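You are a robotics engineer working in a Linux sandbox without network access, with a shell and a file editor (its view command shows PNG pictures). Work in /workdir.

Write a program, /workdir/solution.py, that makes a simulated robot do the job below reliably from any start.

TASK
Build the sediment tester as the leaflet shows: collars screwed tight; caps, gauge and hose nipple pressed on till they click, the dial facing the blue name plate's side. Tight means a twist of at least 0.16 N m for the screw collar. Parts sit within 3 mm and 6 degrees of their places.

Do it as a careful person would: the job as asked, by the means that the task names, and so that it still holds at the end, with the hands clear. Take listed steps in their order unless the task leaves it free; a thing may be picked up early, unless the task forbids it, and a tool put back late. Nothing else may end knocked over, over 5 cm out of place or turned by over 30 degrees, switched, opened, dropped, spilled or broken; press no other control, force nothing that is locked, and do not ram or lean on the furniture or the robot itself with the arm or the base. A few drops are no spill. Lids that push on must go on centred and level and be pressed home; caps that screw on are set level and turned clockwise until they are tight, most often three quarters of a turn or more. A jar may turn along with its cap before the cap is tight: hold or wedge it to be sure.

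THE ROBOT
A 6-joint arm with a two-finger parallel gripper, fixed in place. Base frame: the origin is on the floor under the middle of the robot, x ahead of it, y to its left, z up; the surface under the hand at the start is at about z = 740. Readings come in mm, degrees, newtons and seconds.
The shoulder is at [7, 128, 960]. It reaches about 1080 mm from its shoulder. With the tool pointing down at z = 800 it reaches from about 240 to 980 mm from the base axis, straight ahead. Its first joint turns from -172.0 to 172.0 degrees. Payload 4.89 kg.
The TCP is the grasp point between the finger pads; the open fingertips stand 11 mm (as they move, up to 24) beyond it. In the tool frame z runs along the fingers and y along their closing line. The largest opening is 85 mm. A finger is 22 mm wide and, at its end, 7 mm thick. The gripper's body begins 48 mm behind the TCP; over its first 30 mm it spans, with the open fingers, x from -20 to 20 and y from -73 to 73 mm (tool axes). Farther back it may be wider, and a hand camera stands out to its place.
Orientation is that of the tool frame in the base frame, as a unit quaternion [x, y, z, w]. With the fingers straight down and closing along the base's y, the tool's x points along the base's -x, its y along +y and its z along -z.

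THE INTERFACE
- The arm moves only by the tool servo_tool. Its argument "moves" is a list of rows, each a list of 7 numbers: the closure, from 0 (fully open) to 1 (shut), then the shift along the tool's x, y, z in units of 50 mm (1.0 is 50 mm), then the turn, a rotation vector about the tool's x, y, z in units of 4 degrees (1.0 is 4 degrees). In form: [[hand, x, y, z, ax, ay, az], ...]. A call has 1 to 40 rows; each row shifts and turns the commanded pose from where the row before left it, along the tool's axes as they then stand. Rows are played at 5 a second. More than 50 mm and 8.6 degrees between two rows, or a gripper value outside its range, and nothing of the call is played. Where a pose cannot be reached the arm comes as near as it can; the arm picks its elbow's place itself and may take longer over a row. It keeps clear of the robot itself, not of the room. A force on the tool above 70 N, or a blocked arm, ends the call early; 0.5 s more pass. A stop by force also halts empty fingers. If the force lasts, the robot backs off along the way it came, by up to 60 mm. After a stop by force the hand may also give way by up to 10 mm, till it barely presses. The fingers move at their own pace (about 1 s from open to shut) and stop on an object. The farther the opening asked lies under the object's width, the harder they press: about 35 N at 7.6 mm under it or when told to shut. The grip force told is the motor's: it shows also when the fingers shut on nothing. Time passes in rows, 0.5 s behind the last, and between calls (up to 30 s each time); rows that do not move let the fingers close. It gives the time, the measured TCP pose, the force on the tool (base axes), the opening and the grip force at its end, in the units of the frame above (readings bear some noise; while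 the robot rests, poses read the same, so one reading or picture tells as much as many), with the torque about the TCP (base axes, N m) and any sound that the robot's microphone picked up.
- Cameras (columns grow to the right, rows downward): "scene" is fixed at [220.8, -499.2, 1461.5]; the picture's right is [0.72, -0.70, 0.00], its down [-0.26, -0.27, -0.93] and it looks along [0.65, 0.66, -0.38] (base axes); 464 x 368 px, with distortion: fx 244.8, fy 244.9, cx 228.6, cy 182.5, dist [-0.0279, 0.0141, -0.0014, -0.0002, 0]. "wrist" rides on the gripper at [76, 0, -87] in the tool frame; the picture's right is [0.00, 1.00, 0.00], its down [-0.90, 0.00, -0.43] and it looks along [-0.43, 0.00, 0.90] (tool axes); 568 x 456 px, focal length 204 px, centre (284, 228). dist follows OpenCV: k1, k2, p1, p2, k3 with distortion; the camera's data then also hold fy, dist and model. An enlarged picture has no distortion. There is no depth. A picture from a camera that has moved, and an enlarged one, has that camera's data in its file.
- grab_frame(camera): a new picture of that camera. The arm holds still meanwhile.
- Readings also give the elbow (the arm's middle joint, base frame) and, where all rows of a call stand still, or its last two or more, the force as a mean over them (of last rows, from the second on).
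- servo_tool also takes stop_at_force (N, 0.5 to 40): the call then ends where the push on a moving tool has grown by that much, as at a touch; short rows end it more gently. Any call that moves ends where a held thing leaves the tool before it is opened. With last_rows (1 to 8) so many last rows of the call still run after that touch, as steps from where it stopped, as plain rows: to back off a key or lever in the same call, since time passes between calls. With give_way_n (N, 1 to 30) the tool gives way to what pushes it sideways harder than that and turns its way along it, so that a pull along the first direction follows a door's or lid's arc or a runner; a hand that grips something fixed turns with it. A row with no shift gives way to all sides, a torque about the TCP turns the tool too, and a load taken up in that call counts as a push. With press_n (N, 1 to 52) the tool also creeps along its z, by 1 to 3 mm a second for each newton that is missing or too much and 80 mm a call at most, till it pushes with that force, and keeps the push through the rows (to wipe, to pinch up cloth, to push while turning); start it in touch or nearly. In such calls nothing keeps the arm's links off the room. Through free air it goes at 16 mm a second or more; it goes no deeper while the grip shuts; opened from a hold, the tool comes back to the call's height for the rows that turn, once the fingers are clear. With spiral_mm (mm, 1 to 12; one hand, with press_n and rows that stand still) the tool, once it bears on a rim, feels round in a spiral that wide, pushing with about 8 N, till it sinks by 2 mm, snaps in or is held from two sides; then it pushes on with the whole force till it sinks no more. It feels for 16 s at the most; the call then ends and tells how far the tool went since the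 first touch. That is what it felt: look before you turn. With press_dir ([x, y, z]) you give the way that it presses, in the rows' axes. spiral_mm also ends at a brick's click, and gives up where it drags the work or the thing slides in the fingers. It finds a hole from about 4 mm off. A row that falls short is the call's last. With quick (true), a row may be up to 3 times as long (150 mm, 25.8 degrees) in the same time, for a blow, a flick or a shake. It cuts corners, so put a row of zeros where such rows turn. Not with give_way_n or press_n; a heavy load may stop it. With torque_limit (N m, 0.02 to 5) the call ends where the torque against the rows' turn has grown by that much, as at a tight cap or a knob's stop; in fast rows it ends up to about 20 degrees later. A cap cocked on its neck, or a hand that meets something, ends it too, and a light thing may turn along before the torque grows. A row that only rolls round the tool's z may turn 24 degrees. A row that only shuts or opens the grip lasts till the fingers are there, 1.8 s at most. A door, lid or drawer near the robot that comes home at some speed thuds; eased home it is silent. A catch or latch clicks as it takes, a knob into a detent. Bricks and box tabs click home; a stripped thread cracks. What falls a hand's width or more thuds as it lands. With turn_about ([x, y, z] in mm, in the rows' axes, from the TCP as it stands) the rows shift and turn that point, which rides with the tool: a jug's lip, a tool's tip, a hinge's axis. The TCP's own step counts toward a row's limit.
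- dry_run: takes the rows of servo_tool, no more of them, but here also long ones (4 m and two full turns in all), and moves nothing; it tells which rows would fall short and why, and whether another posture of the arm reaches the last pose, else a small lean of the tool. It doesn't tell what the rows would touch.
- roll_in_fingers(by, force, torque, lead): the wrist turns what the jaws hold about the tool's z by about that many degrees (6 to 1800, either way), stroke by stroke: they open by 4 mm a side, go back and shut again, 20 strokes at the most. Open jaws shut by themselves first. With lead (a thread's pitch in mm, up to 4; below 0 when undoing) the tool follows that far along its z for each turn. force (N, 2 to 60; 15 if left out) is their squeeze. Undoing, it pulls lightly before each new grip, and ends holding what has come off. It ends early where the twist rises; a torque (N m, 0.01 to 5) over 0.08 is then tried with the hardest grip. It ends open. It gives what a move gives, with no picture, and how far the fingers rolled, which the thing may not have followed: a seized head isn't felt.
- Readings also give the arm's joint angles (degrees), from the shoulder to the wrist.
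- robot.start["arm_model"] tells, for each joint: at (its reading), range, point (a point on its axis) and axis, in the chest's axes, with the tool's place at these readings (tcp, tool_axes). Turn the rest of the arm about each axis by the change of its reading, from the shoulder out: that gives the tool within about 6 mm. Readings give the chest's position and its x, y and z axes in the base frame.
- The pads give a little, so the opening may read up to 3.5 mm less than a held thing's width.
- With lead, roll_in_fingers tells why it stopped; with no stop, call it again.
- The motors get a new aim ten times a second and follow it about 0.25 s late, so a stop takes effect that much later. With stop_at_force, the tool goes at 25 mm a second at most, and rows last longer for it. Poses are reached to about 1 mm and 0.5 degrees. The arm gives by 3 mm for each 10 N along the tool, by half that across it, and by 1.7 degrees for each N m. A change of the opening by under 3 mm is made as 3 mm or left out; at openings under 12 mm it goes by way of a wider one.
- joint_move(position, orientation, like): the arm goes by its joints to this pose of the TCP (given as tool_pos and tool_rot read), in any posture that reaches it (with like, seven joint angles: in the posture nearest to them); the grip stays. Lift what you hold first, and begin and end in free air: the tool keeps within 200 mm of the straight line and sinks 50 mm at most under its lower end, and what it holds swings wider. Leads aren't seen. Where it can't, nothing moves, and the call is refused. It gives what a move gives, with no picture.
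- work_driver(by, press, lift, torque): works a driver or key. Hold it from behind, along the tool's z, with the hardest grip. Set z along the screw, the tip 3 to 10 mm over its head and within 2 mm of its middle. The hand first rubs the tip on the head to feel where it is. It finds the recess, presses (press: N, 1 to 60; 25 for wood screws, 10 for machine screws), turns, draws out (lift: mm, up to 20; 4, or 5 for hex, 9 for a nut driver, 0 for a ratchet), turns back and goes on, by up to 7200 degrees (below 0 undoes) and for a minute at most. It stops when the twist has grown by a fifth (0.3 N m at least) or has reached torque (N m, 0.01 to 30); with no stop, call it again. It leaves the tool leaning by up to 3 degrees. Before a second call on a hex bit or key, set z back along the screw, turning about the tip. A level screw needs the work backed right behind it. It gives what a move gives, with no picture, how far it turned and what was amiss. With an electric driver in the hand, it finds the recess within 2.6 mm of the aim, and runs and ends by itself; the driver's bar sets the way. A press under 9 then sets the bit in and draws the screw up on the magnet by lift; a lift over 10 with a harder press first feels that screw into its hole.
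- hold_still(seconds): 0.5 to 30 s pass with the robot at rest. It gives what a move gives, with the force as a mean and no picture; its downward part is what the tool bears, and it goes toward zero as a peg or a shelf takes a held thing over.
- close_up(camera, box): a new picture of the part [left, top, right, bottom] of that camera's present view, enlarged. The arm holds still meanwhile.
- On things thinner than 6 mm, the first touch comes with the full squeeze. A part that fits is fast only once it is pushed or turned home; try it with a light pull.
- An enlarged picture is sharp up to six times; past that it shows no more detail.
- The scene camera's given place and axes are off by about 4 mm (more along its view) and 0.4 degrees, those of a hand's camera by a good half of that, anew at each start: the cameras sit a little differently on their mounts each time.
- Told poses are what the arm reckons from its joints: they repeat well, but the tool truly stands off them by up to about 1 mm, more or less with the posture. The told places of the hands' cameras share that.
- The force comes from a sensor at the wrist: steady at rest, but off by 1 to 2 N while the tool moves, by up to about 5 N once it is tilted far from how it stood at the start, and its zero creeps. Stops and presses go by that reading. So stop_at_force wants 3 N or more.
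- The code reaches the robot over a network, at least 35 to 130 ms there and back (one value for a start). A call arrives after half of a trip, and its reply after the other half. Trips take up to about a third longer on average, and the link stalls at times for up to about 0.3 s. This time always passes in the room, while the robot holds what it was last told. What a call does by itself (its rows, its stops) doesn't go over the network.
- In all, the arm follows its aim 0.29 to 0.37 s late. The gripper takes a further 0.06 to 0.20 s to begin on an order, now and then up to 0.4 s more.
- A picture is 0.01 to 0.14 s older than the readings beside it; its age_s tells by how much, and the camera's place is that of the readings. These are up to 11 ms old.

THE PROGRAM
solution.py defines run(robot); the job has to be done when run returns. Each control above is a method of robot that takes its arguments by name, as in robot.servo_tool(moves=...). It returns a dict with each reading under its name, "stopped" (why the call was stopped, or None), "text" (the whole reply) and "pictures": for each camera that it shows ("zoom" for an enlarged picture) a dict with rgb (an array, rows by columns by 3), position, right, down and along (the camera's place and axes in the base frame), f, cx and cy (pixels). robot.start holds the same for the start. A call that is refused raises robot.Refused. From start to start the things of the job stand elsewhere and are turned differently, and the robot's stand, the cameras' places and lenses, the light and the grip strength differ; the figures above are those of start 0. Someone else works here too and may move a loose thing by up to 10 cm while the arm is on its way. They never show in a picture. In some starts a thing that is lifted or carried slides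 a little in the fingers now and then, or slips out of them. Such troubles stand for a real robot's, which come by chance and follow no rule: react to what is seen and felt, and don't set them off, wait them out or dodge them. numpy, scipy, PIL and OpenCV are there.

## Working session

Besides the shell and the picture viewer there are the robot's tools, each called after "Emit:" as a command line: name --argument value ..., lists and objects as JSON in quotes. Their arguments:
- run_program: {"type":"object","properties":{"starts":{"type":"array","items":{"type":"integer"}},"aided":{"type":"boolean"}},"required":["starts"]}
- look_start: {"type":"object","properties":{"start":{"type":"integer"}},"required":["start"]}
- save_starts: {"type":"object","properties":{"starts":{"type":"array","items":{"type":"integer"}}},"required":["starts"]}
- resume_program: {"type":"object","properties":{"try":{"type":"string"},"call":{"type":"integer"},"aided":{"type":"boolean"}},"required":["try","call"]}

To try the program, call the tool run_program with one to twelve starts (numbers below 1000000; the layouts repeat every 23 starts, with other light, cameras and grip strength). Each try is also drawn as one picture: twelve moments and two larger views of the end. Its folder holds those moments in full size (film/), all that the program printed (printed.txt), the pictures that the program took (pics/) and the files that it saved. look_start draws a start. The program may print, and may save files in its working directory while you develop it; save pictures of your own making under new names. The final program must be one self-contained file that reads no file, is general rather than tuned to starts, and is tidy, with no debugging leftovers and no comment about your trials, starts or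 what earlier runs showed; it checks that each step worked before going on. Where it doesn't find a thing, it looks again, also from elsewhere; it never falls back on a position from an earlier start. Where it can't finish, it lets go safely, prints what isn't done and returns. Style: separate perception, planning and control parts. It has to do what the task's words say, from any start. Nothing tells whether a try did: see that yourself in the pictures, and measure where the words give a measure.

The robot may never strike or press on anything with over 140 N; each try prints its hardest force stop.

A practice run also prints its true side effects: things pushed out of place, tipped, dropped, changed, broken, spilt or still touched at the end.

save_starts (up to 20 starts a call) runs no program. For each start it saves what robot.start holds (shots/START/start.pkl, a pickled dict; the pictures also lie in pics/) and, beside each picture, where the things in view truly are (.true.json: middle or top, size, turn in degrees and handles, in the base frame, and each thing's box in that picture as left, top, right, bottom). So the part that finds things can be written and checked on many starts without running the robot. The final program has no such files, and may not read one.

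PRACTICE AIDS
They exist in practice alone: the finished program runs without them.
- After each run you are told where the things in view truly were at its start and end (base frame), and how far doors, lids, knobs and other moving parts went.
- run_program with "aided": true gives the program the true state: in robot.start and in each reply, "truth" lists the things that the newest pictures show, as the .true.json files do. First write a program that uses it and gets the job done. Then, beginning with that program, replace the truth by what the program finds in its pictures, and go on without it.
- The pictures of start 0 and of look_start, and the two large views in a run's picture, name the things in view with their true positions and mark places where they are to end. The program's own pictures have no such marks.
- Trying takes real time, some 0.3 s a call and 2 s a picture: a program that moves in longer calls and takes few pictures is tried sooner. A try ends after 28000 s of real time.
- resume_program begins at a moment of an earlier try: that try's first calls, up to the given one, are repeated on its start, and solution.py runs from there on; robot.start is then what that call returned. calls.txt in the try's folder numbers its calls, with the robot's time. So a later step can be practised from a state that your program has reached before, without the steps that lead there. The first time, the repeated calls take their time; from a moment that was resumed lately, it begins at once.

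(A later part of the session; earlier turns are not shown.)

Emit:
run_program --starts '[0]'

```text
start 0: the program ran to its end; ended at 265 s after 135 calls; force stops 0; side effects: none; picture: runs/012_start0/film.png
truly, at the start (base frame, mm): tester manifold middle [603.0, 293.0, 780.0], turned 59.0 degrees; pad support middle [361.0, 628.0, 752.0], turned 85.0 degrees; cotton pad middle [342.0, 446.0, 771.0], turned -43.0 degrees; filter funnel middle [869.0, 109.0, 797.0], turned -44.0 degrees; pad support middle [489.0, 505.0, 758.0], turned -43.0 degrees; cotton pad middle [391.0, 400.0, 771.0], turned -43.0 degrees; filter funnel middle [930.0, 49.0, 797.0], turned -44.0 degrees; pad support middle [584.0, 492.0, 752.0], turned 77.0 degrees; cotton pad middle [441.0, 353.0, 771.0], turned -43.0 degrees; filter funnel middle [991.0, -10.0, 797.0], turned -44.0 degrees; screw collar middle [819.0, 57.0, 774.0], turned -44.0 degrees; dust cap middle [391.0, 499.0, 766.0], turned -43.0 degrees; screw collar middle [880.0, -2.0, 774.0], turned -44.0 degrees; dust cap middle [440.0, 452.0, 766.0], turned -43.0 degrees; screw collar middle [941.0, -62.0, 774.0], turned -44.0 degrees; dust cap middle [490.0, 406.0, 766.0], turned -43.0 degrees
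truly, at the end (base frame, mm): tester manifold middle [603.0, 293.0, 780.0], turned 59.0 degrees; pad support middle [361.0, 628.0, 752.0], turned 85.0 degrees; cotton pad middle [342.0, 446.0, 771.0], turned -43.0 degrees; filter funnel middle [869.0, 109.0, 797.0], turned -44.0 degrees; pad support middle [489.0, 505.0, 758.0], turned -43.0 degrees; cotton pad middle [391.0, 400.0, 771.0], turned -43.0 degrees; filter funnel middle [930.0, 49.0, 797.0], turned -44.0 degrees; cotton pad middle [441.0, 353.0, 771.0], turned -43.0 degrees; filter funnel middle [991.0, -10.0, 797.0], turned -44.0 degrees; screw collar middle [819.0, 57.0, 774.0], turned -44.0 degrees; dust cap middle [391.0, 499.0, 766.0], turned -43.0 degrees; screw collar middle [880.0, -2.0, 774.0], turned -44.0 degrees; dust cap middle [440.0, 452.0, 766.0], turned -43.0 degrees; screw collar middle [941.0, -62.0, 774.0], turned -44.0 degrees; dust cap middle [490.0, 406.0, 766.0], turned -43.0 degrees; vacuum gauge middle [744.0, -53.0, 749.0], turned -157.0 degrees
```

```bash
cd /workdir; d=$(ls -d runs/* | tail -1); echo $d; grep -E "SETTLE|stopped|reach" $d/log.txt; grep -A4 TARGET $d/log.txt | grep -E "TARGET|view" | tr '\n' ' '
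```

```text
runs/012_start0
SETTLE 1 [0.08 0.04 0.  ] [ 0.18  0.44 -8.2 ]
SETTLE 3 [0.09 0.2  0.5 ] [-0.32  0.56 -7.6 ]
SETTLE 6 [0.09 0.07 0.4 ] [-0.11  0.17 -8.  ]
SETTLE 0 [ 0.11 -0.01 -0.2 ] [ 0.23  0.13 -8.1 ]
SETTLE 2 [0.19 0.1  0.2 ] [ 0.09 -0.1  -8.1 ]
SETTLE 0 [-0.09 -0.05  0.1 ] [ 0.01 -0.25 -7.9 ]
SETTLE 3 [ 0.22 -0.02  0.2 ] [ 0.02 -0.02 -8.1 ]
SETTLE 3 [-0.05  0.03  0.2 ] [-0.39  0.28 -8.1 ]
TARGET pad    view 1 TARGET cap    view 10 TARGET sup    view 14 TARGET boss    view 18 TARGET gport    view 22 TARGET nport    view 26 TARGET col    view 30 TARGET fun    view 34 TARGET gauge    view 38 TARGET nip    view 42 
```

```bash
cd /workdir && cat build.sh && wc -l src/*.py dev/*.py && cat src/00_geometry.py src/10_models.py
```

```text
#!/bin/bash
cd /workdir; cat src/*.py "$@" > solution.py; python3 -m py_compile solution.py
   99 src/00_geometry.py
  121 src/10_models.py
  227 src/20_fit.py
  131 src/50_arm.py
   60 dev/base.py
   38 dev/debug.py
   58 dev/meas.py
    9 dev/mont.py
   26 dev/off.py
  769 total
"""Assembles the milk sediment tester as its leaflet shows.

Sections: geometry, part models, perception, planning, control, the job.
Lengths are in mm, angles in degrees, poses are 4 x 4 matrices in the base frame.
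"""
import itertools

import cv2
import numpy as np
from scipy.optimize import least_squares
from scipy.spatial.transform import Rotation

# =============================================================================
# Geometry
# =============================================================================

X, Y, Z = np.eye(3)


def unit(v):
    v = np.asarray(v, float)
    return v / np.maximum(np.linalg.norm(v, axis=-1, keepdims=True), 1e-12)


def norm(v):
    return float(np.linalg.norm(v))


def frame(position=(0, 0, 0), rotation=None):
    pose = np.eye(4)
    pose[:3, 3] = position
    if rotation is not None:
        pose[:3, :3] = rotation
    return pose


def turn(axis, degrees):
    """The pose that turns about an axis through the origin."""
    return frame(rotation=Rotation.from_rotvec(unit(axis) * np.radians(degrees)).as_matrix())


def inverse(pose):
    return frame(-pose[:3, :3].T @ pose[:3, 3], pose[:3, :3].T)


def carry(pose, points):
    return np.asarray(points, float) @ pose[:3, :3].T + pose[:3, 3]


def shifted(pose, shift):
    return frame(pose[:3, 3] + shift, pose[:3, :3])


def placed(pose, position):
    return frame(position, pose[:3, :3])


def heading(degrees):
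    return np.array([np.cos(np.radians(degrees)), np.sin(np.radians(degrees)), 0.0])


def bearing(v):
    return float(np.degrees(np.arctan2(v[1], v[0])))


def wrap(degrees):
    return (degrees + 180.0) % 360.0 - 180.0


def angle_between(a, b):
    return float(np.degrees(np.arccos(np.clip(unit(a) @ unit(b), -1, 1))))


def flat(v):
    return np.array([v[0], v[1], 0.0])


def rotation_between(a, b):
    """Rotation vector (degrees, in a's axes) that takes pose a's axes to pose b's."""
    return Rotation.from_matrix(a[:3, :3].T @ b[:3, :3]).as_rotvec(degrees=True)


def blend(a, b, share):
    step = Rotation.from_rotvec(rotation_between(a, b) * share, degrees=True).as_matrix()
    return frame(a[:3, 3] + share * (b[:3, 3] - a[:3, 3]), a[:3, :3] @ step)


def with_axis(position, z_axis, x_hint=X):
    """The pose with the given z axis whose x axis lies nearest to the hint."""
    z = unit(z_axis)
    if norm(np.cross(z, x_hint)) < 1e-3:
        x_hint = Y if abs(z[1]) < 0.9 else Z
    y = unit(np.cross(z, x_hint))
    return frame(position, np.column_stack([np.cross(y, z), y, z]))


def tool_down(position, yaw, lean=0.0):
    """Fingers down and the camera facing along yaw; lean swings the fingertips that way."""
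    return frame(position) @ turn(Z, yaw) @ turn(Y, 180 - lean)


# =============================================================================
# Part models
# =============================================================================

class Solid:
    """A body of revolution about z, given by its closed (radius, height) profile.

    rings are the profile corners that show as edges, walls the profile sides that show as outlines.
    """

    def __init__(self, profile, rings=(), walls=(), pose=None, opaque=True):
        self.profile = np.array(profile, float)
        self.rings, self.walls, self.opaque = rings, walls, opaque
        self.pose = np.eye(4) if pose is None else pose
        self.low = self.profile[:, 1].min()
        grid = np.round((self.profile - [0, self.low]) * 10).astype(np.int32) + [5, 5]
        section = np.zeros((grid[:, 1].max() + 6, grid[:, 0].max() + 6), np.uint8)
        cv2.fillPoly(section, [grid], 1)
        section[:, :6] = section[:, 6:7]
        self.section = cv2.erode(section, np.ones((5, 5), np.uint8), borderType=cv2.BORDER_REPLICATE) > 0

    def contains(self, points):
        local = carry(inverse(self.pose), points)
        col = (np.hypot(local[..., 0], local[..., 1]) * 10 + 5.5).astype(int)
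        row = np.floor((local[..., 2] - self.low) * 10 + 5.5).astype(int)
        rows, cols = self.section.shape
        return self.section[np.clip(row, 0, rows - 1), np.minimum(col, cols - 1)]

    def edges(self, eye, spacing):
        """Points and tangents of the edges that may show from the eye."""
        eye = carry(inverse(self.pose), eye)
        points, tangents = [np.zeros((0, 3))], [np.zeros((0, 3))]
        for r, z in self.profile[list(self.rings)]:
            a = np.linspace(0, 2 * np.pi, max(12, int(2 * np.pi * r / spacing)), endpoint=False)
            points.append(np.column_stack([r * np.cos(a), r * np.sin(a), np.full_like(a, z)]))
            tangents.append(np.column_stack([-np.sin(a), np.cos(a), 0 * a]))
        for i in self.walls:
            (r0, z0), (r1, z1) = self.profile[i], self.profile[i + 1]
            cosine = (r0 + (eye[2] - z0) * (r1 - r0) / (z1 - z0)) / max(np.hypot(*eye[:2]), 1e-6)
            if abs(cosine) >= 1:
                continue
            count = max(2, int(abs(z1 - z0) / spacing))
            share = ((np.arange(count) + 0.5) / count)[:, None]
            for sign in (-1, 1):
                out = heading(bearing(eye) + sign * np.degrees(np.arccos(cosine)))
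                a, b = r0 * out + z0 * Z, r1 * out + z1 * Z
                points.append(a + share * (b - a))
                tangents.append(np.tile(unit(b - a), (count, 1)))
        return carry(self.pose, np.vstack(points)), np.vstack(tangents) @ self.pose[:3, :3].T

    def surface(self, spacing):
        """Points spread over the body's skin."""
        points = []
        for a, b in zip(self.profile[:-1], self.profile[1:]):
            for r, z in np.linspace(a, b, int(norm(b - a) / spacing) + 2)[:-1]:
                t = np.linspace(0, 2 * np.pi, 4 * int(np.pi * r / spacing / 2) + 4, endpoint=False)
                points.append(np.column_stack([r * np.cos(t), r * np.sin(t), np.full_like(t, z)]))
        return carry(self.pose, np.vstack(points))


class Model:
    """A rigid thing: solids, further straight edges, and rings of dark dots as (radius, height)."""

    def __init__(self, solids, lines=(), dots=()):
        self.solids, self.dots = list(solids), np.array(dots, float).reshape(-1, 2)
        self.lines = [np.array(line, float) for line in lines]
        self.skin = np.vstack([s.surface(3.0) for s in self.solids] + self.lines)

    def contains(self, points):
        inside = np.zeros(points.shape[:-1], bool)
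        for solid in self.solids:
            if solid.opaque:
                inside |= solid.contains(points)
        return inside

    def edges(self, eye, spacing):
        found = [s.edges(eye, spacing) for s in self.solids]
        for a, b in self.lines:
            count = max(2, int(norm(b - a) / spacing / 1.5))
            share = ((np.arange(count) + 0.5) / count)[:, None]
            found.append((a + share * (b - a), np.tile(unit(b - a), (count, 1))))
        return np.vstack([f[0] for f in found]), np.vstack([f[1] for f in found])


def rectangle(x0, x1, y0, y1, z):
    corners = [(x0, y0, z), (x1, y0, z), (x1, y1, z), (x0, y1, z)]
    return [(corners[i], corners[(i + 1) % 4]) for i in range(4)]


def rod(radius, z0, z1, pose=None):
    """A plain cylinder that only hides things and takes up room."""
    return Solid([(0, z0), (radius, z0), (radius, z1), (0, z1)], pose=pose)


# Each part has z along its axis, pointing up once it is fitted. Its origin is the middle
# of the face that it is fitted by, or of the shoulder above its stem.
SUPPORT = Model([Solid([(0, -14), (4.5, -14), (6, -12.5), (6, 0), (19, 0), (19, 10), (17, 10), (17, 8.5), (0, 8.5)],
                       rings=(4, 5, 6), walls=(2, 4))],
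                dots=[(3.4 * ring, 8.5) for ring in range(5)])
PAD = Model([Solid([(0, 0), (16, 0), (16, 2), (0, 2)], rings=(1, 2))])
FUNNEL = Model([Solid([(19.6, 0), (22, 0), (22, 8), (16.5, 8), (16.5, 75), (14.5, 75), (14.5, 4), (19.6, 4)],
                      rings=(1, 2, 4, 5), walls=(1, 3))])
COLLAR = Model([Solid([(22.6, 0), (27.6, 0), (27.6, 26.4), (27, 27.4), (17.3, 27.4), (17.3, 24.4), (22.6, 24.4)],
                      rings=(1, 3, 4), walls=(1,))])
CAP = Model([Solid([(17, 0), (20, 0), (20, 11), (19, 12), (0, 12), (0, 10), (17, 10)], rings=(1, 2, 3), walls=(1,))])
NIPPLE = Model([Solid([(0, -11), (3, -11), (4, -9), (4, 0), (9, 0), (9, 14), (4, 14), (5.5, 21), (4, 21), (5.5, 28),
                       (4, 28), (5.5, 35), (0, 35)], rings=(1, 4, 5), walls=(2, 4))])
# The gauge's dial looks along its -y.
GAUGE = Model([Solid([(0, -9), (20, -9), (20, 9), (0, 9)], rings=(1, 2), walls=(1,), pose=frame((0, 0, 32)) @ turn(X, 90)),
               Solid([(0, -11), (3, -11), (4, -9), (4, 0), (7, 0), (7, 13), (0, 13)], rings=(1,), walls=(2,))],
              lines=[((x, y, 0), (x, y, 12)) for x, y in ((7, 4), (7, -4), (-7, 4), (-7, -4))])

# The manifold has its origin on the bench, x toward the pump port and the name plate on the -y side.
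STATION_X, STATION_TOP = (-90.0, 0.0, 90.0), 80.0
PORT_X, PORT_TOP = {"gauge": -158.0, "nipple": 158.0}, 60.0
PLATE_TOP = 8.0
BOSS = Solid([(0, -30), (9, -30), (9, -22), (22, -18), (22, -1), (21, 0), (7.7, 0), (6.5, -1.2), (6.5, -15), (0, -15)],
             rings=(4, 6, 7))
PORT = Solid([(0, -15), (9, -15), (9, 0), (5.3, 0), (4.3, -1), (4.3, -12), (0, -12)], rings=(2, 3, 4))
```

```bash
cd /workdir && cat src/20_fit.py src/50_arm.py
```

```text
# =============================================================================
# Perception
# =============================================================================

class View:
    """One picture with its camera's pose (x right, y down, z along the view)."""

    def __init__(self, rgb, pose, f, cx, cy, tool=None, opening=85.0):
        self.rgb, self.pose, self.f = rgb, pose, f
        self.centre = np.array([cx, cy]) - 0.5
        self.tool, self.opening = tool, opening
        self.eye = pose[:3, 3]
        self.size = np.array(rgb.shape[1::-1])
        self.smooth = cv2.GaussianBlur(rgb.astype(np.float32), (0, 0), 0.9)
        self._slopes = {}

    def project(self, points):
        local = carry(inverse(self.pose), points)
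        return self.f * local[..., :2] / np.maximum(local[..., 2:], 1.0) + self.centre

    def rays(self, pixels):
        xy = (np.asarray(pixels, float) - self.centre) / self.f
        return np.concatenate([xy, np.ones_like(xy[..., :1])], -1) @ self.pose[:3, :3].T

    def at_height(self, pixels, z):
        rays = self.rays(pixels)
        return self.eye + rays * (z - self.eye[2]) / np.minimum(rays[..., 2:], -1e-3)

    def scale(self, point):
        """Pixels to the millimetre at a point."""
        return self.f / max((point - self.eye) @ self.pose[:3, 2], 1.0)

    def shows(self, pixels, border=2):
        return ((pixels >= border) & (pixels <= self.size - 1 - border)).all(-1)

    def sample(self, pixels, image=None):
        pixels = np.asarray(pixels, np.float32)
        grid = pixels if pixels.ndim == 3 else pixels[None]
        values = cv2.remap(self.smooth if image is None else image, grid[..., 0], grid[..., 1], cv2.INTER_LINEAR,
                           borderMode=cv2.BORDER_REPLICATE)
        return values if pixels.ndim == 3 else values[0]

    def slopes(self, blur):
        """Brightness slopes of the three colours along x and y, on a square-root scale."""
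        if blur not in self._slopes:
            tone = cv2.GaussianBlur(np.sqrt(self.rgb.astype(np.float32) + 10) * 22, (0, 0), blur)
            self._slopes[blur] = [cv2.Sobel(tone, cv2.CV_32F, dx, 1 - dx, scale=blur / 8) for dx in (1, 0)]
        return self._slopes[blur]

    def edge_strength(self, pixels, normals, blur):
        """How much of an edge runs across the normals at the pixels (a grid of rows by columns)."""
        gx, gy = (self.sample(pixels, g) for g in self.slopes(blur))
        nx, ny = normals[:, None, 0:1], normals[:, None, 1:2]
        across = np.sqrt(((gx * nx + gy * ny) ** 2).mean(-1))
        along = np.sqrt(((gy * nx - gx * ny) ** 2).mean(-1))
        return np.maximum(across - along, 0)

    def behind_hand(self, points):
        """Which points the gripper hides."""
        if self.tool is None:
            return np.zeros(points.shape[:-1], bool)
        to_tool = inverse(self.tool)
        eye, local = carry(to_tool, self.eye), carry(to_tool, points)
        hidden = np.zeros(local.shape[:-1], bool)
        for low, high in hand_boxes(self.opening):
            with np.errstate(divide="ignore", invalid="ignore"):
                t0, t1 = (low - eye) / (local - eye), (high - eye) / (local - eye)
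            enter, leave = np.minimum(t0, t1).max(-1), np.maximum(t0, t1).min(-1)
            hidden |= (enter < leave) & (enter < 1) & (leave > 0)
        return hidden


def fingertip(opening):
    """How far the fingertips stand beyond the TCP."""
    return float(np.interp(opening, (0, 18.3, 32.4, 42.3, 56.4, 64.5, 85.2), (24.4, 24.5, 23.6, 22.4, 20.0, 18.1, 11.1)))


def hand_boxes(opening):
    """The gripper as boxes (low corner, high corner) in the tool frame."""
    tip, half = fingertip(opening), opening / 2
    finger = [((-11, half, tip - 38), (11, half + 7.5, tip)),
              ((-12, half + 6, tip - 22), (12, half + 12, tip - 9)),
              ((-14, half + 6, tip - 50), (14, half + 19, tip - 22)),
              ((-20, half + 2, tip - 58), (20, half + 22, tip - 39)),
              ((-20, min(half, 0.5 * half + 6), -55), (20, 0.45 * half + 54, tip - 54))]
    boxes = [((-20, -0.3 * half - 60, -85), (20, 0.3 * half + 60, -47.6))]
    for (x0, y0, z0), (x1, y1, z1) in finger:
        boxes += [((x0, y0, z0), (x1, y1, z1)), ((x0, -y1, z0), (x1, -y0, z1))]
    return np.array(boxes, float)


class Fit:
    """A model's pose in pictures; support is the share of its edges that the pictures bear out."""

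    def __init__(self, pose, support, dots=0):
        self.pose, self.support, self.dots = pose, support, dots


RAY_STEPS = np.concatenate([np.arange(0.7, 12, 0.7), np.arange(12, 90, 1.8)])


def visible_edges(view, model, pose, blockers=()):
    """Model-frame points of the edges that the view shows, with their normals in the picture."""
    eye = carry(inverse(pose), view.eye)
    spacing = float(np.clip(7 / view.scale(pose[:3, 3]), 0.6, 4))
    points, tangents = model.edges(eye, spacing)
    world = carry(pose, points)
    keep = view.shows(view.project(world), 4) & ~view.behind_hand(world)
    points, tangents = points[keep], tangents[keep]
    sight = points[:, None] + RAY_STEPS[:, None] * unit(eye - points)[:, None]
    hidden = model.contains(sight).any(1)
    for other, other_pose in blockers:
        hidden |= other.contains(carry(inverse(other_pose) @ pose, sight)).any(1)
    points, tangents = points[~hidden], tangents[~hidden]
    along = unit(view.project(carry(pose, points + 0.1 * tangents)) - view.project(carry(pose, points)))
    return points, along[:, ::-1] * [-1, 1]


def match_edges(view, pixels, normals, reach):
    """Offset along each normal to the likeliest edge within reach, and that edge's strength."""
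    offsets = np.linspace(-reach - 1, reach + 1, int(4 * min(reach + 1, 12)) + 1)
    blur = 1.0 if reach < 8 else 1.8
    strength = view.edge_strength(pixels[:, None] + offsets[:, None] * normals[:, None], normals, blur)
    before, middle, after = strength[:, :-2], strength[:, 1:-1], strength[:, 2:]
    merit = np.where((middle >= before) & (middle > after), middle ** 0.5 * np.exp(-(offsets[1:-1] / reach) ** 2), 0)
    best = merit.argmax(1)
    before, middle, after = (a[np.arange(len(best)), best] for a in (before, middle, after))
    fraction = np.clip(0.5 * (after - before) / np.maximum(2 * middle - before - after, 1e-6), -0.5, 0.5)
    return offsets[1:-1][best] + fraction * (offsets[1] - offsets[0]), np.where(merit.max(1) > 0, middle, 0)


def find_dots(view, scale):
    """Centres of the dark specks that have the size of a screen's holes."""
    grey = view.smooth.mean(2)
    size = 2 * int(1.4 * scale) + 3
    around = cv2.morphologyEx(grey, cv2.MORPH_CLOSE, cv2.getStructuringElement(cv2.MORPH_ELLIPSE, (size, size)))
    depth = (around - grey) / (around + 10)
    _, _, stats, centres = cv2.connectedComponentsWithStats((depth > (0.3 if scale > 2.5 else 0.15)).astype(np.uint8))
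    area, extent = stats[1:, 4] / scale ** 2, stats[1:, 2:4].max(1) / scale
    return centres[1:][(area > 0.35) & (area < 5.5) & (extent < 3.4)]


def match_dots(view, model, pose, dots):
    """Each dot with the nearest point of the model's rings: points, picture normals and offsets."""
    to_model = inverse(pose)
    eye, rays = carry(to_model, view.eye), view.rays(dots) @ to_model[:3, :3].T
    height = model.dots[0, 1]
    if eye[2] < height + 10 or not len(dots):
        return np.zeros((0, 3)), np.zeros((0, 2)), np.zeros(0)
    spots = (eye + rays * (height - eye[2]) / rays[:, 2:]) * [1, 1, 0]
    gaps = np.abs(np.linalg.norm(spots, axis=1)[:, None] - model.dots[:, 0])
    keep = gaps.min(1) < 1.6
    outward = unit(spots[keep])
    points = outward * model.dots[gaps.argmin(1)[keep], :1] + height * Z
    pixels = view.project(carry(pose, points))
    normals = unit(view.project(carry(pose, points + 0.1 * np.cross(Z, outward))) - pixels)[:, ::-1] * [-1, 1]
    return points, normals, ((dots[keep] - pixels) * normals).sum(1)


def slide_to_edges(view, model, pose, reach, blockers=(), normal=None):
    """The pose, slid across the view (or in the plane with this normal) to where its edges fit best, and its merit."""
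    points, normals = visible_edges(view, model, pose, blockers)
    if len(points) < 10:
        return pose, 0.0
    pick = slice(None, None, max(1, len(points) // 130))
    world, normals = carry(pose, points[pick]), normals[pick]
    plane = with_axis((0, 0, 0), pose[:3, 3] - view.eye if normal is None else normal)
    pixel = 1 / view.scale(pose[:3, 3])
    step = max(reach / 14, pixel)
    steps = np.arange(-int(reach / step), int(reach / step) + 1) * step
    shifts = np.array([a * plane[:3, 0] + b * plane[:3, 1] for a in steps for b in steps])
    blur = 1.0 if step < 1.8 * pixel else 1.8 if step < 3.5 * pixel else 3.0
    pixels = view.project(world[:, None] + shifts)
    strength = view.edge_strength(pixels, normals, blur) * view.shows(pixels)
    merit = (strength / (strength + 4)).mean(0)
    return shifted(pose, shifts[merit.argmax()]), float(merit.max())


def fit_model(views, model, pose, spread, axes=None, blockers=(), reach=1.2, anchor=None, pivot=(0, 0, 0)):
    """Pulls the model's edges onto those of the pictures.

    spread tells how far the model may shift (mm) and turn (degrees, about the pivot) from the anchor
    pose along and about the given axes; reach is how far (mm) edges are looked for at first.
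    """
    axes = np.eye(3) if axes is None else axes[:3, :3]
    anchor = pose if anchor is None else anchor
    stiffness = 1 / np.concatenate([spread[:3], np.radians(spread[3:])]) ** 2
    dots = [find_dots(v, v.scale(pose[:3, 3])) if len(model.dots) else None for v in views]
    borne, total, dot_count = 0, 0, 0
    for share in (1, 0.7, 0.45, 0.25, 0, 0):
        centre = carry(pose, pivot)
        rows, gaps, weights, widths = [], [], [], []
        borne, total, dot_count = 0, 0, 0
        for view, specks in zip(views, dots):
            span = max(2.0, share * reach * view.scale(centre))
            points, normals = visible_edges(view, model, pose, blockers)
            if len(points) < 5:
                continue
            gap, strength = match_edges(view, view.project(carry(pose, points)), normals, span)
            weight = np.clip((strength - 0.5) / 4, 0, 1)
            borne, total = borne + int(((strength > 0.9) & (np.abs(gap) < 1.5)).sum()), total + len(gap)
            if specks is not None:
                more, more_normals, more_gap = match_dots(view, model, pose, specks)
                points, normals = np.vstack([points, more]), np.vstack([normals, more_normals])
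                gap, weight = np.concatenate([gap, more_gap]), np.concatenate([weight, np.full(len(more), 4.0)])
                dot_count += int((np.abs(more_gap) < max(1.0, 0.3 * view.scale(centre))).sum())
            world = carry(pose, points)
            pixels = view.project(world)
            pull = np.stack([((view.project(world + 0.01 * a) - pixels) * normals).sum(1) * 100 for a in np.eye(3)], 1)
            rows.append(np.hstack([pull @ axes, np.cross(world - centre, pull) @ axes]))
            gaps.append(gap)
            weights.append(weight)
            widths.append(np.full(len(gap), max(0.6, span / 3)))
        if not rows:
            break
        rows, gaps, weights, widths = np.vstack(rows), *map(np.concatenate, (gaps, weights, widths))
        drift = np.concatenate([(centre - carry(anchor, pivot)) @ axes,
                                Rotation.from_matrix(pose[:3, :3] @ anchor[:3, :3].T).as_rotvec() @ axes])
        step = np.zeros(6)
        for _ in range(6):
            w = weights / (1 + ((gaps - rows @ step) / widths) ** 2) / (8 * widths ** 2)
            step = np.linalg.solve(rows.T @ (w[:, None] * rows) + np.diag(stiffness), rows.T @ (w * gaps) - stiffness * drift)
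        swing = frame(rotation=Rotation.from_rotvec(axes @ step[3:]).as_matrix())
        pose = frame(centre + axes @ step[:3]) @ swing @ frame(-centre) @ pose
    return Fit(pose, borne / max(total, 30), dot_count)


# =============================================================================
# Control
# =============================================================================

class Trouble(Exception):
    """A step did not work out."""


class Arm:
    """Moves the tool along paths given in the base frame and keeps the latest readings."""

    def __init__(self, robot):
        self.robot = robot
        self.closure = 0.0
        self.note(robot.start)
        self.aim = self.pose.copy()

    def note(self, reply):
        self.reply = reply
        self.pose = frame(reply["tool_pos"], Rotation.from_quat(reply["tool_rot"]).as_matrix())
        self.opening = float(reply["grip_width"])
        self.joints = np.array(reply["joint angles"], float)[[0, 1, 3, 4, 5, 6]]
        self.force = np.array(reply.get("mean force", reply["wrist_force"]), float)
        return reply

    @property
    def position(self):
        return self.pose[:3, 3]

    @property
    def clicked(self):
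        return "click" in self.reply["text"].lower()

    def rows_along(self, path, step, swing):
        """Rows that lead through the path's poses, each with the aim that it leaves."""
        rows, aim = [], self.aim
        for goal in path:
            start, spin = aim, rotation_between(aim, goal)
            count = max(1, int(np.ceil(max(norm(goal[:3, 3] - start[:3, 3]) / step, norm(spin) / swing) - 1e-6)))
            for i in range(1, count + 1):
                next_pose = blend(start, goal, i / count)
                shift = np.round(carry(inverse(aim), next_pose[:3, 3]), 1)
                spin = np.round(rotation_between(aim, next_pose), 1)
                aim = aim @ frame(shift, Rotation.from_rotvec(spin, degrees=True).as_matrix())
                rows.append(([self.closure, *map(float, shift / 50), *map(float, spin / 4)], aim))
        return rows

    def follow(self, path, step=40.0, swing=7.5, rest=1, **options):
        """Goes through the poses, step mm and swing degrees a row at most. Returns whether it got to the end."""
        rows = self.rows_along(path, step, swing)
        rows += [([self.closure] + [0.0] * 6, rows[-1][1])] * rest
        for first in range(0, len(rows), 40):
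            batch = rows[first:first + 40]
            reply = self.note(self.robot.servo_tool(moves=[row for row, _ in batch], **options))
            self.aim = batch[-1][1]
            if reply["stopped"] or "out of reach" in reply["text"] or "press_n" in options:
                self.aim = self.pose.copy()
                return False
        return True

    def grip(self, opening):
        self.closure = float(np.clip(1 - opening / 85.0, 0, 1))
        self.note(self.robot.servo_tool(moves=[[self.closure] + [0.0] * 6] * 2))

    def rest(self, seconds=0.5):
        self.note(self.robot.hold_still(seconds=seconds))

    def settle(self, goal, point, tolerance=0.2):
        """Sets the tool down on its goal again and again till the tool-frame point lies right sideways."""
        misses = []
        for attempt in range(14):
            miss = carry(self.pose, point) - carry(goal, point)
            if norm(miss[:2]) < tolerance * (1 + 0.08 * attempt) and abs(miss[2]) < 0.8:
                return
            misses.append(carry(self.pose, point) - carry(self.aim, point))
            aim = shifted(goal, -np.sum(misses, 0) / (len(misses) + 0.5))
            if not self.follow([shifted(aim, 2 * heading(137 * attempt) + 2 * Z), aim], rest=0):
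                return

    def touch(self, shift, force=4.0, step=1.2):
        """Moves slowly by the shift. Returns whether something stopped the tool on the way."""
        return not self.follow([shifted(self.aim, shift)], step=step, stop_at_force=force)

    def press(self, force, rows=8, **options):
        """Pushes straight down with a force."""
        down = [float(c) for c in -self.aim[2, :3]]
        self.follow([self.aim], rest=rows - 1, press_n=force, press_dir=down, **options)


class Camera:
    """The wrist camera, with the error of its told pose taken out."""

    def __init__(self, robot, arm):
        self.robot, self.arm = robot, arm
        picture = robot.start["pictures"]["wrist"]
        self.f, self.centre = picture["f"], np.array([picture["cx"], picture["cy"]])
        self.size = np.array(picture["rgb"].shape[1::-1], float)
        self.mount = inverse(arm.pose) @ self.told_pose(picture)
        self.sightings = 1
        self.error = np.eye(4)

    @staticmethod
    def told_pose(picture):
        axes = np.column_stack([picture["right"], picture["down"], picture["along"]])
        return frame(picture["position"], Rotation.from_matrix(axes).as_matrix())

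    def view(self, point=None, width=None):
        """A new picture: the whole view, or one enlarged to show so many mm around a point."""
        if point is None:
            picture = self.robot.grab_frame(camera="wrist")["pictures"]["wrist"]
        else:
            local = carry(inverse(self.arm.pose @ self.mount @ self.error), point)
            depth = max(local[2], 20.0)
            off_axis = np.hypot(1, norm(local[:2]) / depth)
            half = self.size / 2 / np.clip(self.size[1] * depth / (self.f * width * off_axis), 1, 6)
            middle = np.clip(self.centre + self.f * local[:2] / depth, half, self.size - half)
            box = [float(c) for c in (*(middle - half), *(middle + half))]
            picture = self.robot.close_up(camera="wrist", box=box)["pictures"]["zoom"]
        told = self.told_pose(picture)
        self.sightings += 1
        self.mount = blend(self.mount, inverse(self.arm.pose) @ told, 1 / self.sightings)
        return View(picture["rgb"], told @ self.error, picture["f"], picture["cx"], picture["cy"],
                    self.arm.pose.copy(), self.arm.opening)

    def tool_for(self, point, distance, yaw, lean=0.0, slant=0.0):
        """The tool pose that has a point so far from the camera, slant degrees from the tool's z toward the fingers."""
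        tool = tool_down((0, 0, 0), yaw, lean)
        sight = np.array([-np.sin(np.radians(slant)), 0, np.cos(np.radians(slant))])
        return placed(tool, point - carry(tool, self.mount[:3, 3] + distance * sight))
```

```bash
cd /workdir && cat dev/debug.py dev/off.py dev/mont.py; ls runs runs/012_start0 runs/012_start0/v | head -100; cat /tmp/e.py
```

```text
# ---- development hooks ----
import pickle, os, builtins, time
_log = open('log.txt', 'a')
np.set_printoptions(precision=2, suppress=True, linewidth=170)
def log(*a):
    builtins.print(*a, file=_log); _log.flush()
_KEYS = ('t','tool_pos','tool_rot','wrist_force','wrist_torque','grip_width','finger_force','joint angles','elbow',"joints allow a turn about the tool's z of",'chest position','chest axes','mean force')
_calls = [0]; _views = [0]
_note = Arm.note
def _n(self, r):
    _note(self, r)
    extra = [l[:150] for l in r['text'].split('\n') if l.split(':')[0] not in _KEYS]
    log('   #%d t%.0f' % (_calls[0], r['t']), self.position, 'F', np.round(self.force, 1), 'Tz', r['wrist_torque'][2], 'w', r['grip_width'], r['finger_force'], *extra)
    return r
Arm.note = _n
_view = Camera.view
def _v(self, *a, **k):
    v = _view(self, *a, **k); _views[0] += 1; v.id = _views[0]
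    os.makedirs('v', exist_ok=True)
    pickle.dump(dict(png=cv2.imencode('.png', v.rgb)[1], pose=v.pose, f=v.f, c=v.centre + .5, tool=v.tool, w=v.opening, error=self.error, call=_calls[0]), open('v/%03d.pkl' % v.id, 'wb'))
    log('   view', v.id)
    return v
Camera.view = _v
class Spy:
    def __init__(s, r): s._r = r
    def __getattr__(s, n):
        f = getattr(s._r, n)
        if n in ('start', 'Refused'): return f
        def g(**k):
            _calls[0] += 1
            return f(**k)
        return g
def scene_zoom(robot, P, k, name):
    s = robot._scene if hasattr(robot, '_scene') else None
def truth(robot, name):
    return [t for t in robot.start.get('truth', []) if t['name'] == name]
import sys,glob,pickle,json
G={}
exec(compile(''.join(open(f).read() for f in sorted(glob.glob('/workdir/src/*.py'))),'solution','exec'),G)
globals().update(G)
np.set_printoptions(precision=2,suppress=True,linewidth=150)
def oldview(n,d='runs/006_start0',dt=(1.5,-.8,3.1)):
    p=pickle.load(open(f'/workdir/{d}/{n}.pkl','rb')); t,R=p['tool']
    return View(p['rgb'],frame(p['position']+R@np.array(dt),np.column_stack([p['right'],p['down'],p['along']])),p['f'],p['cx'],p['cy'],frame(t,R),p['w'])
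def draw(v,items,crop=None,sc=1,text=''):
    im=(255*(v.rgb[:,:,::-1]/255.)**.7).astype(np.uint8).copy()
    if sc!=1: im=cv2.resize(im,None,fx=sc,fy=sc,interpolation=cv2.INTER_CUBIC if sc>1 else cv2.INTER_AREA)
    for m,T in items:
        P,_=visible_edges(v,m,T)
        for u in (v.project(carry(T,P))+.5)*sc-.5:
            cv2.circle(im,tuple(np.round(u*8).astype(int)),6,(0,0,255),-1,cv2.LINE_AA,3)
    if text: cv2.putText(im,text,(3,13),0,.45,(0,255,255))
    return im
def sheet(ims,cols,f='/tmp/m.png'):
    h=max(i.shape[0] for i in ims); w=max(i.shape[1] for i in ims)
    M=np.zeros(((len(ims)+cols-1)//cols*h,cols*w,3),np.uint8)
    for k,i in enumerate(ims): M[k//cols*h:k//cols*h+i.shape[0],k%cols*w:k%cols*w+i.shape[1]]=i
    cv2.imwrite(f,M)
def rv(run,i,error=None):
    d=pickle.load(open((glob.glob('/workdir/runs/%s*'%run)[0])+'/v/%03d.pkl'%i,'rb'))
    pose=d['pose'] if error is None else d['pose']@inverse(d['error'])@error
    v=View(cv2.imdecode(d['png'],1),pose,d['f'],*d['c'],d['tool'],d['w']); v.error=d['error']; v.id=i; return v
import sys,cv2,numpy as np
out=sys.argv[1]; sc=float(sys.argv[2]); cols=int(sys.argv[3]); fs=sys.argv[4:]
ims=[cv2.resize(cv2.imread(f),None,fx=sc,fy=sc,interpolation=cv2.INTER_CUBIC if sc>1 else cv2.INTER_AREA) for f in fs]
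h=max(i.shape[0] for i in ims); w=max(i.shape[1] for i in ims)
rows=(len(ims)+cols-1)//cols
M=np.zeros((rows*h,cols*w,3),np.uint8)
for k,i in enumerate(ims):
    M[k//cols*h:k//cols*h+i.shape[0],k%cols*w:k%cols*w+i.shape[1]]=i
cv2.imwrite(out,M)
runs:
002_start1
004_start0
005_start0
005_start1
005_start10
005_start11
005_start2
005_start3
005_start4
005_start5
005_start6
005_start7
005_start8
005_start9
006_start0
007_start0
008_start3
009_start3
010_start3
011_start0
012_start0

runs/012_start0:
calls.txt
film
film.png
log.txt
pics
printed.txt
solution.py
v

runs/012_start0/v:
001.pkl
002.pkl
003.pkl
004.pkl
005.pkl
006.pkl
007.pkl
008.pkl
009.pkl
010.pkl
011.pkl
012.pkl
013.pkl
014.pkl
015.pkl
016.pkl
017.pkl
018.pkl
019.pkl
020.pkl
021.pkl
022.pkl
023.pkl
024.pkl
025.pkl
026.pkl
027.pkl
028.pkl
029.pkl
030.pkl
031.pkl
032.pkl
033.pkl
034.pkl
035.pkl
036.pkl
037.pkl
038.pkl
039.pkl
040.pkl
041.pkl
042.pkl
043.pkl
044.pkl
045.pkl
def run(robot):
    robot=Spy(robot); arm=Arm(robot); cam=Camera(robot,arm)
    M=frame((603,293,740))@turn(Z,59)
    T=[('pad',np.array([391,400,772.]),45),('cap',np.array([391,499,772.]),45),('sup',np.array([489,505,770.]),45),('boss',carry(M,(0,0,80)),30),('gport',carry(M,(-158,0,60)),20),('nport',carry(M,(158,0,60)),45),
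       ('col',np.array([819,57,787.]),0),('fun',np.array([869,109,800.]),0),('gauge',np.array([745,-52,749.]),0),('nip',np.array([742,54,749.]),0)]
    for n,P,y0 in T:
        log('TARGET',n)
        arm.follow([placed(arm.aim,[*arm.position[:2],960]),tool_down([*P[:2],960],y0)])
        d=150 if n!='fun' else 190
        vs=[(d+(30 if n in('gauge','nip') else 0),y0-80,0,0),(d+30,y0-80,0,37),(d+30,y0+80,0,37),(d+30,y0,25,30)]
        if n=='pad': vs+=[(d,y0+90,0,0),(d,y0,0,0),(300,y0,0,0),(300,y0,0,30),(d,y0,-25,25)]
        for dist,yaw,lean,sl in vs:
            g=cam.tool_for(P,dist,yaw,lean,sl)
            arm.follow([shifted(arm.aim,40*Z),shifted(g,40*Z),g],rest=2); cam.view(P,{'fun':100,'col':70}.get(n,60))
    arm.follow([tool_down([600,0,900],0)])
    for k in range(8):
        g=tool_down([600+3.3*k,7.7*k,850],10*k); arm.follow([g]); c=_calls[0]; arm.settle(g,np.array([0,0,30.])); e=carry(arm.pose,[0,0,30])-carry(g,[0,0,30])
        arm.touch(-8*Z); log('SETTLE',_calls[0]-c-1,e,carry(arm.pose,[0,0,30])-carry(g,[0,0,30]))
```

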